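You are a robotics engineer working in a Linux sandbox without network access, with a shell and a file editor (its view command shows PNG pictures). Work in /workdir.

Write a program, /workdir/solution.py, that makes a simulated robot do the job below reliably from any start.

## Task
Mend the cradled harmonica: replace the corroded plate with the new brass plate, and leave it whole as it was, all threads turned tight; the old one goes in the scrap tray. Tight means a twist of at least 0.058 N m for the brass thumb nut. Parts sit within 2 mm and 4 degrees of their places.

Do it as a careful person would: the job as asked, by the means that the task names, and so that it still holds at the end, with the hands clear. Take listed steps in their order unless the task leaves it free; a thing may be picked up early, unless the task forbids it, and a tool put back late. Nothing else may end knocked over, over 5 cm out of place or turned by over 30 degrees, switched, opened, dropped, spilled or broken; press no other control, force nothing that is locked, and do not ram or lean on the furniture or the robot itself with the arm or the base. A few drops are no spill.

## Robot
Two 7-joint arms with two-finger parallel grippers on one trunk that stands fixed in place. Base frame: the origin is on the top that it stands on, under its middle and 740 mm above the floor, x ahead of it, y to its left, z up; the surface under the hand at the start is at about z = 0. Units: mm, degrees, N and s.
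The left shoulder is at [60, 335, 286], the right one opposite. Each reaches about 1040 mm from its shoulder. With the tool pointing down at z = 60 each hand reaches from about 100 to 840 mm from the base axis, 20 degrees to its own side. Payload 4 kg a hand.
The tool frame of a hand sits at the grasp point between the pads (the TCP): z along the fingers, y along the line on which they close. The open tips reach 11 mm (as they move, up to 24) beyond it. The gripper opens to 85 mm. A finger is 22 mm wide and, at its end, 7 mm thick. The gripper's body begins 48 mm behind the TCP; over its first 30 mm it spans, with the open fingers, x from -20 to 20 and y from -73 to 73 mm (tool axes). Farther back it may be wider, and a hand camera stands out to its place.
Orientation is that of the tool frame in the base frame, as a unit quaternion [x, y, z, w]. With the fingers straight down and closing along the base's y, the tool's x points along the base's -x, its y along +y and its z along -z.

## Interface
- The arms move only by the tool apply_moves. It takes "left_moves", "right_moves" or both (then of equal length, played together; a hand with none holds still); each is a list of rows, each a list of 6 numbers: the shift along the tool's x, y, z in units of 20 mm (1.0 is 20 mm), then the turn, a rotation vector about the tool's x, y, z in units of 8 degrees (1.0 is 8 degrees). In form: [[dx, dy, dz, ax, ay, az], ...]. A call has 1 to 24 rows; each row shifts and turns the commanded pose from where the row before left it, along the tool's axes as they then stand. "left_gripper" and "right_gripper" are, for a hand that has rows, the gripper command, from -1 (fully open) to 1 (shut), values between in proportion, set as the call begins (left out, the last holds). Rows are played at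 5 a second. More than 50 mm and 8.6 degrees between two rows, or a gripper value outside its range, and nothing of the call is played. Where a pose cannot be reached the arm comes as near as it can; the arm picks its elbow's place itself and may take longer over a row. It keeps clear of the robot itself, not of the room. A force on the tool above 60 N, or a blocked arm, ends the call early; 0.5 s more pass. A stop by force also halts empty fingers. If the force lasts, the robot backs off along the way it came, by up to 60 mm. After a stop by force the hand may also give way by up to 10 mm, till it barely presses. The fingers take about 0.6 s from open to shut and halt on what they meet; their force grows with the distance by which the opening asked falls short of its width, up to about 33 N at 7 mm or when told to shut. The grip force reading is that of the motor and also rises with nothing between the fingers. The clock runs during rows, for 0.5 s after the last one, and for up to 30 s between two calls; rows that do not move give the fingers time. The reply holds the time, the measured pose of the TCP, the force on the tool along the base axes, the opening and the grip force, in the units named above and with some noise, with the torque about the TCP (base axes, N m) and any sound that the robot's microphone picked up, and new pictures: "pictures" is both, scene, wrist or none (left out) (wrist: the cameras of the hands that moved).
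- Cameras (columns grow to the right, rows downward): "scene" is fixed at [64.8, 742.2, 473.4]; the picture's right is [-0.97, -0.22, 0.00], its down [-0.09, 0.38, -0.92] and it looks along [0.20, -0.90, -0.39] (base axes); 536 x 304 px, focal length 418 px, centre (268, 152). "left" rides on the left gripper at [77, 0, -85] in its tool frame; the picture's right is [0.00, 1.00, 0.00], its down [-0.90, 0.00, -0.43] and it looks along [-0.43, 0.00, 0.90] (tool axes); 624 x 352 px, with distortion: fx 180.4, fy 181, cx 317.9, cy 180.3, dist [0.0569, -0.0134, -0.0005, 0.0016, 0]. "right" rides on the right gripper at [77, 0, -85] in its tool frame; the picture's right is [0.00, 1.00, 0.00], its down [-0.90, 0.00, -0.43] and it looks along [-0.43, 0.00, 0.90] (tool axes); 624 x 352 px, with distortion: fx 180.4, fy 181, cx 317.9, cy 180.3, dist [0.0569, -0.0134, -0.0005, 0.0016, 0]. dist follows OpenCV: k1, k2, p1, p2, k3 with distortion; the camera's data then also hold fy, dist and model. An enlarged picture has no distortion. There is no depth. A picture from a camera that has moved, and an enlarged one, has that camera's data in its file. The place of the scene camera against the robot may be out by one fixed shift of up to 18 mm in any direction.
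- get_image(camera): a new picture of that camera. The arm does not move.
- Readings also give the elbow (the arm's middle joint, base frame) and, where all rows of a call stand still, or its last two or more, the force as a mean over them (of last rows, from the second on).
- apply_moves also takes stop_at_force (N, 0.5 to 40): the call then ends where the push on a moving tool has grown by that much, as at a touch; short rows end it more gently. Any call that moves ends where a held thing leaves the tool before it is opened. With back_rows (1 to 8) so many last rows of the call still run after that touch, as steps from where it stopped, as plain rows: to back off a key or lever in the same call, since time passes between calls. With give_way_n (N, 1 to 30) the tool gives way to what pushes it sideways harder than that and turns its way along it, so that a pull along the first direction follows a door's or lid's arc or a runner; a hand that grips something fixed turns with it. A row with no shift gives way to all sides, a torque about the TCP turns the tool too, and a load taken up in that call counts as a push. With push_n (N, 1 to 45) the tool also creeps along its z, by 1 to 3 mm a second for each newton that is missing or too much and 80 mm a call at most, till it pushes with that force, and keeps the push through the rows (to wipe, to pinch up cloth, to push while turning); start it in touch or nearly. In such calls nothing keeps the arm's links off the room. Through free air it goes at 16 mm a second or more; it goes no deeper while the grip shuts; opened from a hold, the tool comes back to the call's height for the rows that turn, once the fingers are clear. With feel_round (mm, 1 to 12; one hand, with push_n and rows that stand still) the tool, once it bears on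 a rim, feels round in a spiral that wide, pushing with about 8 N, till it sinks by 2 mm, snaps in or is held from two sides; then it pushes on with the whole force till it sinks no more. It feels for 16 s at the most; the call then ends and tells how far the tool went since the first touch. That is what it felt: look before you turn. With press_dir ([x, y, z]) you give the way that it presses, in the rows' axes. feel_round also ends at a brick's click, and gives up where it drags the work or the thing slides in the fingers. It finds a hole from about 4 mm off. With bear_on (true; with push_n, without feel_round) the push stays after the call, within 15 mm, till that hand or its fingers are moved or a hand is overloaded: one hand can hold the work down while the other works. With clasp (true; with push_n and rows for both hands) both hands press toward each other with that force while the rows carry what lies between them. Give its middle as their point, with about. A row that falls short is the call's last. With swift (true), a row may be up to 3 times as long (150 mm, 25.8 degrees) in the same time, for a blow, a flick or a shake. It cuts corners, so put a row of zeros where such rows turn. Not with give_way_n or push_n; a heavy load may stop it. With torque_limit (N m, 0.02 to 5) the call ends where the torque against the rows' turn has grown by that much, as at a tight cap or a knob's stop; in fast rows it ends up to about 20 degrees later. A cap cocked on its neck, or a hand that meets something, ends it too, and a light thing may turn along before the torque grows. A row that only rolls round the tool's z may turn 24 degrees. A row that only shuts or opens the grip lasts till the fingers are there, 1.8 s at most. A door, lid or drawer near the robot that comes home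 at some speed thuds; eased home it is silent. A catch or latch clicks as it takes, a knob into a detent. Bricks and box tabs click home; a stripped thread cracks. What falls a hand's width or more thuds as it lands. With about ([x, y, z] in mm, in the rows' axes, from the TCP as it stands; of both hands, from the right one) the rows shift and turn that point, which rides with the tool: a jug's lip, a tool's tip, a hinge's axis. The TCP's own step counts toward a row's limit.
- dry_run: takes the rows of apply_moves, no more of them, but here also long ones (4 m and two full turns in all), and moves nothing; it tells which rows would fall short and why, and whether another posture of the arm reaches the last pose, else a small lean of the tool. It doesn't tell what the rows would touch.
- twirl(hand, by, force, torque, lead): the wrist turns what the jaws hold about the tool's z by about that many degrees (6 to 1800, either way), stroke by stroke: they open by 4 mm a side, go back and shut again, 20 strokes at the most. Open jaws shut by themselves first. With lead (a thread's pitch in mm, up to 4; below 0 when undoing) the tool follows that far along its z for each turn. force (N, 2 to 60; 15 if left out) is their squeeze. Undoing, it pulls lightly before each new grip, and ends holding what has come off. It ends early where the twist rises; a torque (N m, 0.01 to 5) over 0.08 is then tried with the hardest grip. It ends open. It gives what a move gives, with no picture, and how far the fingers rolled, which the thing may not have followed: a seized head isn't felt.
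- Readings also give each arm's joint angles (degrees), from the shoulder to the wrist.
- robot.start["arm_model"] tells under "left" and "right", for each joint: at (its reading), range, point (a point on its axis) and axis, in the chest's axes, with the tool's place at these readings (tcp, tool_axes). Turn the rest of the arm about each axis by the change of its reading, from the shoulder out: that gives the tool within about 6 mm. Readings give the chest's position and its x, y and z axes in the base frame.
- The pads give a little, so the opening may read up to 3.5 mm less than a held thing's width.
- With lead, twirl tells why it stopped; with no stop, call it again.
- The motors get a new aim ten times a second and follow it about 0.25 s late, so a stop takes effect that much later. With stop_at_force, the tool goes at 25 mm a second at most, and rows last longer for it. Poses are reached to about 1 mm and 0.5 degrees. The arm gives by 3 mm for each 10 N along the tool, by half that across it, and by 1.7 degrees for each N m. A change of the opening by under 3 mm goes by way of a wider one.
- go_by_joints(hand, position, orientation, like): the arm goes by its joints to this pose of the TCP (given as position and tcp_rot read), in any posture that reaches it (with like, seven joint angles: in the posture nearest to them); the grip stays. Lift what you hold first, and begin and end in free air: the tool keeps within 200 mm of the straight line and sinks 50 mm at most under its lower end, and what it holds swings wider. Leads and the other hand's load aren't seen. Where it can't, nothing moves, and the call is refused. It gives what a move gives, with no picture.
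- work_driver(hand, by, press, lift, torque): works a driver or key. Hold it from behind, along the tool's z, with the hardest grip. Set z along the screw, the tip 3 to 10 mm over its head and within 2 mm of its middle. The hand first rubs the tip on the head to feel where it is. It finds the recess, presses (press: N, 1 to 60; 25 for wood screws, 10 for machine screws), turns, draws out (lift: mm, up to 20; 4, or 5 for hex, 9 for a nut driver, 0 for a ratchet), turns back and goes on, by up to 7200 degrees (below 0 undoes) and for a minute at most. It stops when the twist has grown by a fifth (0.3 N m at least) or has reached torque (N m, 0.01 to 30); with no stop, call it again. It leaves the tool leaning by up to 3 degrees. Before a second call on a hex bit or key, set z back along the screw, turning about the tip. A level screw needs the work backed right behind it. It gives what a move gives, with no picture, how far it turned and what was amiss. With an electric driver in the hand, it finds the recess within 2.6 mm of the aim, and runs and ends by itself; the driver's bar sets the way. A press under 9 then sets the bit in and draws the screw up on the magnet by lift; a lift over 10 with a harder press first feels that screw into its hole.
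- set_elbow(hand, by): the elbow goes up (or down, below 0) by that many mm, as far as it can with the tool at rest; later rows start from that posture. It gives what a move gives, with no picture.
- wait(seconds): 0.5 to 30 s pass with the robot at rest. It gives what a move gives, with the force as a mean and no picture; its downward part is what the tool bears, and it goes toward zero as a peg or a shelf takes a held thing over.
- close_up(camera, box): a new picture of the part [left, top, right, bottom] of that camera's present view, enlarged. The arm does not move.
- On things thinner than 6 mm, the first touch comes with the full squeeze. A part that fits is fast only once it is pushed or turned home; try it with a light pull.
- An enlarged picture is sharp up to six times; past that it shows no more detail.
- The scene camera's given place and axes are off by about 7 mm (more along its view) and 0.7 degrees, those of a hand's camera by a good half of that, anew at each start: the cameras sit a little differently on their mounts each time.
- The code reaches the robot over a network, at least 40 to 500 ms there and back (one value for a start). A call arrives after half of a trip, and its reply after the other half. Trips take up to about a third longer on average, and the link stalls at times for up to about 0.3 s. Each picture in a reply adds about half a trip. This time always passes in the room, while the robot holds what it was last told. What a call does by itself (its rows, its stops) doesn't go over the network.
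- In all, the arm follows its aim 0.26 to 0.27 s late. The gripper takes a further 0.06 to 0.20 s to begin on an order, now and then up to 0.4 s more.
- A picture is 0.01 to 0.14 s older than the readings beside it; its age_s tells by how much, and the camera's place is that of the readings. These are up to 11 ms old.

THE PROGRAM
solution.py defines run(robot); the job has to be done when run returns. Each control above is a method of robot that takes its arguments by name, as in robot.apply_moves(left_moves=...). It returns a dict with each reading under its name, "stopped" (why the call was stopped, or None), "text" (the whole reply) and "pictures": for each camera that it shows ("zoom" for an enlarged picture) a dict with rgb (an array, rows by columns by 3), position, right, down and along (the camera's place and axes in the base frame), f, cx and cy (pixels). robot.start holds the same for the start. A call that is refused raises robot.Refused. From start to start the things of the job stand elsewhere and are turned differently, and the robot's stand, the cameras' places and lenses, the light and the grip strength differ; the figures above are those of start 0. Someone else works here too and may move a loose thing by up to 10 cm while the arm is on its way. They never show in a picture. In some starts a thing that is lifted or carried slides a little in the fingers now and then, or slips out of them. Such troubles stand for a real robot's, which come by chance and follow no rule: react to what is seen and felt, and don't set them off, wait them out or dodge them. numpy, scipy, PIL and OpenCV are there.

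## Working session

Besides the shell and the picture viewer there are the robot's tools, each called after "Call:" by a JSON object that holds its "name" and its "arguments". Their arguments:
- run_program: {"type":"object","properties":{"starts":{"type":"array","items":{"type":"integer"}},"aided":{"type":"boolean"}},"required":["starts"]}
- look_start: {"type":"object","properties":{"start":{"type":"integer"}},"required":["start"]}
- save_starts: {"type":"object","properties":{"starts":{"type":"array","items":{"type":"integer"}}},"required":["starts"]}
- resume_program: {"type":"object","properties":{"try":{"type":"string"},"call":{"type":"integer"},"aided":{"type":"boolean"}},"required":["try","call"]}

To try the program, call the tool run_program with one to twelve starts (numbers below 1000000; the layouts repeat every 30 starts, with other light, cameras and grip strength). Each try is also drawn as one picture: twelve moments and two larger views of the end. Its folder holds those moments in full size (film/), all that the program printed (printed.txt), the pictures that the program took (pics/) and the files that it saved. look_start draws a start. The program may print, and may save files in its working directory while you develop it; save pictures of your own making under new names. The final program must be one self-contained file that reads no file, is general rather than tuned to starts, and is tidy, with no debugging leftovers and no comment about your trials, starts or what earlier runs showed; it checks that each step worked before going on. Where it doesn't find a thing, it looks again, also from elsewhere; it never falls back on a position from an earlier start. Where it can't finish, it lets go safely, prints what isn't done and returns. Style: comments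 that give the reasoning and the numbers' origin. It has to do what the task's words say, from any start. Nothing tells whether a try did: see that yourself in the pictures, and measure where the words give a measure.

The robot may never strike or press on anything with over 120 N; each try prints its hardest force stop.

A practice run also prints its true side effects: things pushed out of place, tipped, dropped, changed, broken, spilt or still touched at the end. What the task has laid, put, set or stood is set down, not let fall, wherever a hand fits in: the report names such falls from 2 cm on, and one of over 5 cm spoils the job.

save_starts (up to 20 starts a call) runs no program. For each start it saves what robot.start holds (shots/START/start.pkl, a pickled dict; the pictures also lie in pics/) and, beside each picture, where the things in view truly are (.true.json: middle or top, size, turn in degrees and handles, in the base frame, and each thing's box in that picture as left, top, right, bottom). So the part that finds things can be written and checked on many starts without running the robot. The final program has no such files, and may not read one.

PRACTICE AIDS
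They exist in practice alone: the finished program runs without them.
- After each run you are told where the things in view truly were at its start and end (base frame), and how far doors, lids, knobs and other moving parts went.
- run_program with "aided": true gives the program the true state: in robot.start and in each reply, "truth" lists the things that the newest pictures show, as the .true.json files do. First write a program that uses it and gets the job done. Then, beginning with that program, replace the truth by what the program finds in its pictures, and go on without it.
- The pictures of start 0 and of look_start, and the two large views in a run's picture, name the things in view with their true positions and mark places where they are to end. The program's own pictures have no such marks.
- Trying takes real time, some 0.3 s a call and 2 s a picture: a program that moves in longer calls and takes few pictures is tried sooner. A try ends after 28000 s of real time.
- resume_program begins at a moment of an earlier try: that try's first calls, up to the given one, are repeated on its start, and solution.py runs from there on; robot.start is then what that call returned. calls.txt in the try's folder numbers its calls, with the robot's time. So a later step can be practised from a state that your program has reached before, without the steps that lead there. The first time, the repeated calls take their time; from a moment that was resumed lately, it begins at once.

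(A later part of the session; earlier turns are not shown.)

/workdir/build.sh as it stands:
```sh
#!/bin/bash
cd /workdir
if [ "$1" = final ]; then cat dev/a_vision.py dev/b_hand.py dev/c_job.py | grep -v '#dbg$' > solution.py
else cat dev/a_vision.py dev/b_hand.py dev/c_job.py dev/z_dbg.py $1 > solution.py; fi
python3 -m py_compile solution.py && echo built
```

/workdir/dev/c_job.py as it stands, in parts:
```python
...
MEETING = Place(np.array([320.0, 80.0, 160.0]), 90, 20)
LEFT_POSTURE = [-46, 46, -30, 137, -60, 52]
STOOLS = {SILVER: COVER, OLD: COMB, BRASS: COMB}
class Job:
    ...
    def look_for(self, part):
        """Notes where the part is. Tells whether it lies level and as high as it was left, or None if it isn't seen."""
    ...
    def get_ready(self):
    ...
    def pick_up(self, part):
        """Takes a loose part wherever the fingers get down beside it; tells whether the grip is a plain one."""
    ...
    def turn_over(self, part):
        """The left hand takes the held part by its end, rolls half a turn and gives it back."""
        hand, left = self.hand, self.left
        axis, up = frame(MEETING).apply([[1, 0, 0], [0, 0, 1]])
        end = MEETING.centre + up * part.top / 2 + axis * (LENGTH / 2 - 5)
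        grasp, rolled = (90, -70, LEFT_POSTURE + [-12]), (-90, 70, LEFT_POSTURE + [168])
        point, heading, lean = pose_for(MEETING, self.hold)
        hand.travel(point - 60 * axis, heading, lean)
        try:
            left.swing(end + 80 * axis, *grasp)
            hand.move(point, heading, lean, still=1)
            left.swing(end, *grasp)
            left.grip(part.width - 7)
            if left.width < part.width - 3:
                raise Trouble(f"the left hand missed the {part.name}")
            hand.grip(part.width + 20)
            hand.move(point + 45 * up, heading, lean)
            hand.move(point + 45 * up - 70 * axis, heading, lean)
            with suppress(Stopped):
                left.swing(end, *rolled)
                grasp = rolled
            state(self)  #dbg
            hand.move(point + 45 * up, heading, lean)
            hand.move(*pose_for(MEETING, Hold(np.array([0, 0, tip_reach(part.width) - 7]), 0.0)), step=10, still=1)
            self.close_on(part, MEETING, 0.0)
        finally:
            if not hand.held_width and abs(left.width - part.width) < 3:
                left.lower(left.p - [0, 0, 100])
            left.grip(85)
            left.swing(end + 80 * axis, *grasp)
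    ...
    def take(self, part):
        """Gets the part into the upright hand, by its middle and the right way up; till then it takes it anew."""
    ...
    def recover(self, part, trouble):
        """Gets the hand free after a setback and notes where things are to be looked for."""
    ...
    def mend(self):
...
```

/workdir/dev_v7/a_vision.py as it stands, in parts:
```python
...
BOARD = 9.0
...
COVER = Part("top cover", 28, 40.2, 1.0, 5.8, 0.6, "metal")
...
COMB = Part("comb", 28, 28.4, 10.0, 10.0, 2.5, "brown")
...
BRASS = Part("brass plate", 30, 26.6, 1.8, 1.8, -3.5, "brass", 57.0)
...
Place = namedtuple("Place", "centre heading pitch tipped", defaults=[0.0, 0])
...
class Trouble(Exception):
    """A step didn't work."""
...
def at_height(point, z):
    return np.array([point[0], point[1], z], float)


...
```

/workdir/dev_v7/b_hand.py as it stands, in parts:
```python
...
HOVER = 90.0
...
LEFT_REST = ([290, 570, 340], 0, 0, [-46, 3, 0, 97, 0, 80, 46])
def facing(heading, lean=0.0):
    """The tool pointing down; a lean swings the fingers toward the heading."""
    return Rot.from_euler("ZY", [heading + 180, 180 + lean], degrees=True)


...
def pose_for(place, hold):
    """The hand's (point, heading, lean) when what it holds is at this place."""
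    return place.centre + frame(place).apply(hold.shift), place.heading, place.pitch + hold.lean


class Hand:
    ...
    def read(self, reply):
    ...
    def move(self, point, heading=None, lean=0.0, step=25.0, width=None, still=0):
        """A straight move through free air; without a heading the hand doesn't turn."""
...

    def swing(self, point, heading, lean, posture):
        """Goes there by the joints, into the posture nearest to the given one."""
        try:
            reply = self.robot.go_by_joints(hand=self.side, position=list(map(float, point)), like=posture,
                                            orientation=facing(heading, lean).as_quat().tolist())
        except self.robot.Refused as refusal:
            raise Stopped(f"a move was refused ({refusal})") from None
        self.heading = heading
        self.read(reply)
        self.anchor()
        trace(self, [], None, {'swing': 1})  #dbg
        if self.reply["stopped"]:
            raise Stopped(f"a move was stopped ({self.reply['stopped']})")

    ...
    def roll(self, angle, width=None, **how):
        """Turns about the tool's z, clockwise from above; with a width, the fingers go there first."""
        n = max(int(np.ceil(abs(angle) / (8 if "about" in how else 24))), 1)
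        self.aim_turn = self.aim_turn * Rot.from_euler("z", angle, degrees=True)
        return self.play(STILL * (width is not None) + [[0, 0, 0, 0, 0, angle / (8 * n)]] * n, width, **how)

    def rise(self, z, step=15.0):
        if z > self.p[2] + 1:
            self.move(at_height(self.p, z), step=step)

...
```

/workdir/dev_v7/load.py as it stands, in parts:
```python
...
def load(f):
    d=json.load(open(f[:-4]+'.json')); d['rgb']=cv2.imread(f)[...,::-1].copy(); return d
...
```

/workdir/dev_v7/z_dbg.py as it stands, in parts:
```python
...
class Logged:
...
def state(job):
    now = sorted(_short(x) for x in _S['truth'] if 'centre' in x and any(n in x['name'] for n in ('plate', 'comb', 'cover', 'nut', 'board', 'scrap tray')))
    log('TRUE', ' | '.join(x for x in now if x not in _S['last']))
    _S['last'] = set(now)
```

```bash
cd /workdir; sed -n '848,862p' runs/055_start65/calls.txt | cut -c1-420; grep -n -E "^  #(85[0-9]) " runs/055_start65/log.txt | cut -c1-230; cat dev/x7.py; grep -n -E "^  #(54[0-9]|53[0-9]) " runs/055_start65/log.txt | cut -c1-200 | head -30
```

```text
848 1491.5 s apply_moves
849 1495.7 s go_by_joints
850 1497.1 s apply_moves
851 1498.7 s go_by_joints
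852 1500.8 s apply_moves
853 1502.0 s apply_moves
854 1503.0 s apply_moves
855 1504.2 s apply_moves
856 1505.4 s apply_moves
857 1507.4 s apply_moves
858 1509.4 s apply_moves
859 1510.4 s apply_moves
860 1511.8 s apply_moves
861 1513.3 s go_by_joints
862 1517.5 s go_by_joints
1207:  #850 t1497 n4  p [319.2  71.9 182.8] h90.1 F [0.8 0.5 0.4] T [0.0, 0.01, -0.02] w 28.2 g 38.9 J [54, 21, 8, 109, -26, 37, 62] 
1208:  #851 t1499 n0 {'swing': 1} LEFT [319.9 150.1 188.7] h89.5 F [0.2 0.4 0.4] T [0.0, 0.02, 0.0] w 85.3 g 0.1 J [-44, 44, -28, 137, -60, 53, -11] 
1209:  #852 t1501 n2 {'left_g': 0.51} LEFT [319.6 150.3 188.7] h89.5 F [-0.4 -0.   0.2] T [-0.04, 0.0, -0.03] w 27.7 g 39.4 J [-44, 44, -28, 137, -60, 53, -12] 
1210:  #853 t1502 n2 {'right_': -0.13} p [319.4  71.6 183. ] h90.1 F [0.1 0.1 0.2] T [-0.02, -0.01, 0.02] w 48.1 g 0.1 J [54, 21, 8, 109, -26, 37, 62] 
1211:  #854 t1503 n2  p [320.4  55.3 226.3] h89.9 F [-0.1  0.2  0. ] T [-0.02, -0.02, 0.0] w 48.1 g 0.0 J [54, 16, 9, 107, -23, 44, 59] 
1212:  #855 t1504 n3  p [320.   -9.2 201.9] h89.9 F [0.1 0.1 0.4] T [0.0, -0.03, 0.01] w 48.1 g 0.0 J [46, 13, 8, 117, -27, 40, 71] 
1214:  #856 t1505 n3  p [320.   56.7 225.4] h89.9 F [-0.1 -0.7 -0.6] T [0.0, -0.03, 0.0] w 48.1 g 0.1 J [55, 16, 10, 106, -24, 44, 59] 
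1215:  #857 t1507 n7  p [320.4  75.  175.1] h89.9 F [-0.3  0.2 -0.4] T [0.02, 0.0, 0.02] w 48.1 g 0.2 J [54, 22, 7, 109, -27, 36, 62] 
1216:  #858 t1509 n2 {'right_': 0.51} p [320.1  75.  175.3] h90.1 F [-0.2  0.   0.4] T [-0.02, 0.06, -0.17] w 28.2 g 38.9 J [54, 22, 7, 109, -27, 36, 62] 
1217:  #859 t1510 n2  p [320.   75.  175.3] h90.1 F [-0.6 -0.1  0.7] T [-0.03, 0.0, -0.14] w 28.2 g 38.7 J [54, 22, 7, 109, -27, 36, 62] 

def run(robot):
    robot = Logged(robot)
    job = Job(robot); hand, left = job.hand, job.left
    job.clear_left_arm()
    hand.rise(310, step=25)
    hand.travel(np.array([217, 95, 150.]), 90, width=28)
    job.hold = Hold(np.array([0, 0, 24.]), 0.0)
    job.close_on = lambda *a: log('meet', left.joints, left.reply['left_elbow'], left.p, left.heading, left.lean)
    job.set_down = lambda *a: hand.travel(np.array([327, 95, 90.]), 90)
    job.spots[COVER] = None
    part = COVER._replace(width=2.9)
    job.spots[part] = None
    job.turn_over(part)
    hand.rise(170); hand.swing(*RIGHT_REST)
743:  #530 t890 n4  p [337.   -8.3  89.2] h89.7 F [1.  0.3 0.4] T [0.0, 0.02, -0.04] w 26.1 g 0.0 J [47, 32, -2, 108, 1, 39, 38] 
744:  #531 close_up [129, 35, 251, 139]
747:  #532 t892 n4  p [337.9  -8.3  90.1] h180.3 F [-0.4 -0.7  0.4] T [0.01, 0.02, 0.0] w 26.1 g 0.1 J [10, 51, -64, 106, 55, 60, 81] 
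748:  #533 t895 n10  p [300.5 132.7 234.8] h180.1 F [0.2 0.  0. ] T [-0.02, 0.02, -0.04] w 26.1 g 0.0 J [30, 48, -67, 75, 43, 84, 85] 
749:  #534 get_image 
751:  #535 t903 n12  p [345.7 -93.3  89.9] h180.1 F [ 0.  -0.5 -0.2] T [-0.01, 0.02, -0.05] w 26.1 g 0.1 J [-3, 48, -67, 117, 56, 55, 85] 
752:  #536 close_up [260, 39, 364, 138]
754:  #537 t906 n5  p [344.7  -9.   89.8] h180.1 F [-0.8 -0.2 -0.8] T [0.0, 0.01, 0.01] w 26.1 g 0.0 J [10, 51, -64, 106, 54, 59, 82] 
755:  #538 close_up [113, 27, 248, 141]
757:  #539 t908 n5  p [343.   68.7  89.1] h179.5 F [-0.3 -0.2 -0.3] T [-0.01, 0.01, 0.03] w 26.1 g 0.0 J [20, 56, -62, 93, 53, 65, 82] 
758:  #540 close_up [260, 39, 364, 139]
760:  #541 t911 n4  p [343.1  -1.   90.3] h180.1 F [ 0.8 -0.2  0.3] T [-0.01, -0.02, 0.02] w 26.1 g 0.0 J [11, 51, -63, 104, 54, 60, 82] 
761:  #542 close_up [372, 33, 492, 139]
764:  #543 t913 n4  p [342.7 -62.4  89.7] h180.1 F [-0.3  0.2  0.7] T [-0.02, 0.0, -0.01] w 26.1 g 0.0 J [2, 49, -66, 113, 55, 57, 83] 
765:  #544 close_up [260, 38, 364, 137]
767:  #545 t916 n5  p [ 343.1 -147.7   89.7] h180.1 F [ 0.4 -0.7  1.1] T [0.01, -0.05, 0.01] w 26.1 g 0.1 J [-12, 46, -69, 122, 57, 54, 88] 
768:  #546 close_up [371, 36, 488, 138]
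770:  #547 t920 n10  p [345.2  69.5  89.5] h180.1 F [ 0.  -0.6 -0.6] T [0.02, 0.01, 0.04] w 26.1 g 0.0 J [21, 56, -61, 93, 53, 65, 82] 
771:  #548 close_up [259, 37, 363, 137]
773:  #549 t922 n4  p [343.8  -0.2  90.2] h180.1 F [ 0.2 -0.2 -0.4] T [-0.02, 0.01, 0.02] w 26.1 g 0.1 J [11, 52, -64, 104, 54, 60, 82] 
```

```bash
cd /workdir; cat > dev/x14.py <<'EOF'

def run(robot):
    robot = Logged(robot)
    job = Job(robot); hand, left = job.hand, job.left
    job.get_ready()
    job.parking = lambda part: Place(at_height(job.spots[COVER].centre, BOARD), 90)
    job.places[COMB] = Place(job.places[BRASS].centre, 90)
    del job.places[COMB]
    STOOLS_ = dict(STOOLS)
    job.look_for_ = job.look_for
    job.places[COMB] = Place(np.array([0., 0, 0]), 90)
    job.look_for = lambda p: None if p == COMB else job.look_for_(p)
    job.pick_up(BRASS)
    swing = left.swing
    def my_swing(point, heading, lean, posture):
        try:
            return swing(point, heading, lean, posture)
        except Stopped as e:
            print('REFUSED', e)
            for sign in (1, -1):
                print(robot.dry_run(left_moves=[[0, 0, 0, 0, 0, sign * 22.5 / 8]] * 8)['text'][:900])
            print(left.joints)
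            print('roll', left.roll(180), left.joints, left.reply['text'][:600])
            robot.get_image(camera='scene')
            raise
    left.swing = my_swing
    job.turn_over(BRASS)
    hand.rise(HOVER); job.look_for(BRASS); print(job.places[BRASS]); state(job)
EOF
./build.sh dev/x14.py
```

```text
built
```

Call:
{"name": "run_program", "arguments": {"starts": [5], "aided": true}}

```text
start 5: the program ran to its end; ended at 191 s after 104 calls; force stops 0; side effects: none; picture: runs/056_start5/film.png
truly, at the start (base frame, mm): brass plate middle [262.0, -220.0, 18.0], turned -90.0 degrees; wooden comb middle [267.0, -5.0, 33.0], turned -90.0 degrees; silver plate middle [267.0, -5.0, 39.0], turned -90.0 degrees; top cover middle [267.0, -5.0, 43.0], turned -90.0 degrees; brass thumb nut middle [267.0, 68.0, 47.0], turned -90.0 degrees; brass thumb nut middle [267.0, -78.0, 47.0], turned -90.0 degrees; corroded plate middle [267.0, -5.0, 28.0], turned -90.0 degrees; harp scrap top [367.0, -215.0, 13.0], turned -90.0 degrees; harmonica leaflet middle [548.0, -74.0, 133.0], turned -88.0 degrees; scrap tray middle [367.0, -215.0, 19.0], turned -90.0 degrees; blue plug middle [509.0, -378.0, 6.0], turned -90.0 degrees; blue patch lead middle [412.0, -401.0, 3.0]; repair board middle [312.0, -5.0, 13.0], turned -90.0 degrees; blue plug middle [509.0, -423.0, 6.0], turned -90.0 degrees; lower cover middle [267.0, -5.0, 34.0], turned -90.0 degrees; trackball ball middle [283.0, -398.0, 31.0], turned 93.0 degrees
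truly, at the end (base frame, mm): brass plate middle [375.0, 39.0, 10.0], turned -90.0 degrees; wooden comb middle [267.0, -5.0, 33.0], turned -90.0 degrees; silver plate middle [267.0, -5.0, 39.0], turned -90.0 degrees; top cover middle [267.0, -5.0, 43.0], turned -90.0 degrees; brass thumb nut middle [267.0, 68.0, 47.0], turned -90.0 degrees; brass thumb nut middle [267.0, -78.0, 47.0], turned -90.0 degrees; corroded plate middle [267.0, -5.0, 28.0], turned -90.0 degrees; harp scrap top [367.0, -215.0, 13.0], turned -90.0 degrees; lower cover middle [267.0, -5.0, 34.0], turned -90.0 degrees; repair board middle [312.0, -5.0, 13.0], turned -90.0 degrees; harmonica leaflet middle [548.0, -74.0, 133.0], turned -88.0 degrees; scrap tray middle [367.0, -215.0, 19.0], turned -90.0 degrees; red t-shirt middle [397.0, 583.0, 48.0]; white tub middle [375.0, 575.0, 43.0], turned -90.0 degrees; red patch lead middle [412.0, 392.0, 3.0]; red plug middle [509.0, 369.0, 6.0], turned -90.0 degrees
REFUSED a move was refused (it found no way there; nothing moved)
every row is in reach
every row is in reach
[-44.7, 44.9, -28.8, 137.0, -60.3, 53.0, -11.9]
roll stopped in row 8 (left hand): the arm was blocked (upper arm on something outside); the commanded pose is now the measured one [-68.1, 76.0, -76.1, 136.1, 6.9, 23.0, 76.9] clock: 140.3
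left_position: [318.2, 148.4, 185.1]
left_tcp_rot: [0.648, -0.506, 0.343, 0.453]
left_ft_force: [0.0, 0.4, 0.8]
left_torque: [0.03, 0.0, 0.01]
left_grip_width: 29.8
left_grasp_force: 30.2
left_joint angles: [-68.1, 76.0, -76.1, 136.1, 6.9, 23.0, 76.9]
left_elbow: [203.3, 709.9, 396.5]
right_position: [317.9, -7.9, 197.3]
right_tcp_rot: [0.702, 0.702, 0.086, -0.084]
right_ft_force: [-0.3, 0.4, 0.1]
right_torque: [0.0, 0.01, -0.01]
right_grip_width: 49.9
right_grasp_force: 0.0
right_joint angles: [39.1, 15.4, -5.8, 112.7, -12.2, 42.7, 53.9]
right_elbow: [150.2, -265.8, 695.1]
left j
Place(centre=array([375.4 ,  39.22,   9.  ]), heading=np.float64(90.22791088446331), pitch=0, tipped=180)
```

```bash
cd /workdir; python3 - <<'EOF'
p='dev/x14.py'; s=open(p).read()
a=s.index("            print('REFUSED', e)"); b=s.index("    left.swing = my_swing")
s=s[:a]+'''            print('REFUSED', e, hand.p)
            for back in (60, 60, 60):
                hand.move(hand.p + [0, -back, 0])
                try:
                    swing(point, heading, lean, posture)
                    print('OK at', hand.p, left.joints)
                    robot.get_image(camera='scene')
                    return
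                except Stopped as e:
                    print('REFUSED', e, hand.p)
            for turn in (45, 90, 135, 180):
                q = (facing(90, -70) * Rot.from_euler('z', turn, degrees=True)).as_quat().tolist()
                for sg in (1, -1):
                    try:
                        q = (facing(90, -70) * Rot.from_euler('z', sg * turn, degrees=True)).as_quat().tolist()
                        r = robot.go_by_joints(hand='left', position=list(map(float, point)), orientation=q, like=LEFT_POSTURE + [-12 + turn])
                        print('step', sg, turn, r['left_joint angles'], r['stopped']); break
                    except robot.Refused as e:
                        print('step', sg, turn, e)
            raise
'''+s[b:]
open(p,'w').write(s)
EOF
./build.sh dev/x14.py
```

```text
built
```

Call:
{"name": "run_program", "arguments": {"starts": [5], "aided": true}}

```text
start 5: the program ran to its end; ended at 214 s after 113 calls; force stops 0; side effects: none; picture: runs/057_start5/film.png
truly, at the start (base frame, mm): brass plate middle [262.0, -220.0, 18.0], turned -90.0 degrees; wooden comb middle [267.0, -5.0, 33.0], turned -90.0 degrees; silver plate middle [267.0, -5.0, 39.0], turned -90.0 degrees; top cover middle [267.0, -5.0, 43.0], turned -90.0 degrees; brass thumb nut middle [267.0, 68.0, 47.0], turned -90.0 degrees; brass thumb nut middle [267.0, -78.0, 47.0], turned -90.0 degrees; corroded plate middle [267.0, -5.0, 28.0], turned -90.0 degrees; harp scrap top [367.0, -215.0, 13.0], turned -90.0 degrees; harmonica leaflet middle [548.0, -74.0, 133.0], turned -88.0 degrees; scrap tray middle [367.0, -215.0, 19.0], turned -90.0 degrees; blue plug middle [509.0, -378.0, 6.0], turned -90.0 degrees; blue patch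 lead middle [412.0, -401.0, 3.0]; repair board middle [312.0, -5.0, 13.0], turned -90.0 degrees; blue plug middle [509.0, -423.0, 6.0], turned -90.0 degrees; lower cover middle [267.0, -5.0, 34.0], turned -90.0 degrees; trackball ball middle [283.0, -398.0, 31.0], turned 93.0 degrees
truly, at the end (base frame, mm): brass plate middle [375.0, 44.0, 10.0], turned -90.0 degrees; wooden comb middle [267.0, -5.0, 33.0], turned -90.0 degrees; silver plate middle [267.0, -5.0, 39.0], turned -90.0 degrees; top cover middle [267.0, -5.0, 43.0], turned -90.0 degrees; brass thumb nut middle [267.0, 68.0, 47.0], turned -90.0 degrees; brass thumb nut middle [267.0, -78.0, 47.0], turned -90.0 degrees; corroded plate middle [267.0, -5.0, 28.0], turned -90.0 degrees; harp scrap top [367.0, -215.0, 13.0], turned -90.0 degrees; lower cover middle [267.0, -5.0, 34.0], turned -90.0 degrees; repair board middle [312.0, -5.0, 13.0], turned -90.0 degrees; harmonica leaflet middle [548.0, -74.0, 133.0], turned -88.0 degrees; scrap tray middle [367.0, -215.0, 19.0], turned -90.0 degrees; red t-shirt middle [397.0, 583.0, 48.0]; white tub middle [375.0, 575.0, 43.0], turned -90.0 degrees; red patch lead middle [412.0, 392.0, 3.0]; red plug middle [509.0, 369.0, 6.0], turned -90.0 degrees
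REFUSED a move was refused (it found no way there; nothing moved) [320.   -6.2 198. ]
REFUSED a move was refused (it found no way there; nothing moved) [319.4 -65.3 198.9]
REFUSED a move was refused (it found no way there; nothing moved) [ 319.6 -125.8  199.5]
REFUSED a move was refused (it found no way there; nothing moved) [ 318.8 -186.2  201.4]
step 1 45 [-44.9, 44.9, -29.4, 136.9, -60.2, 52.5, 32.3] None
step 1 90 [-45.4, 45.5, -30.0, 136.8, -60.0, 52.1, 77.3] None
step 1 135 [-46.2, 45.7, -31.2, 136.7, -59.5, 51.5, 121.5] None
step 1 180 [-46.6, 45.7, -31.8, 137.1, -59.9, 50.7, 166.5] None
Place(centre=array([375.99,  44.53,   9.  ]), heading=np.float64(89.84019569954995), pitch=0, tipped=180)
```

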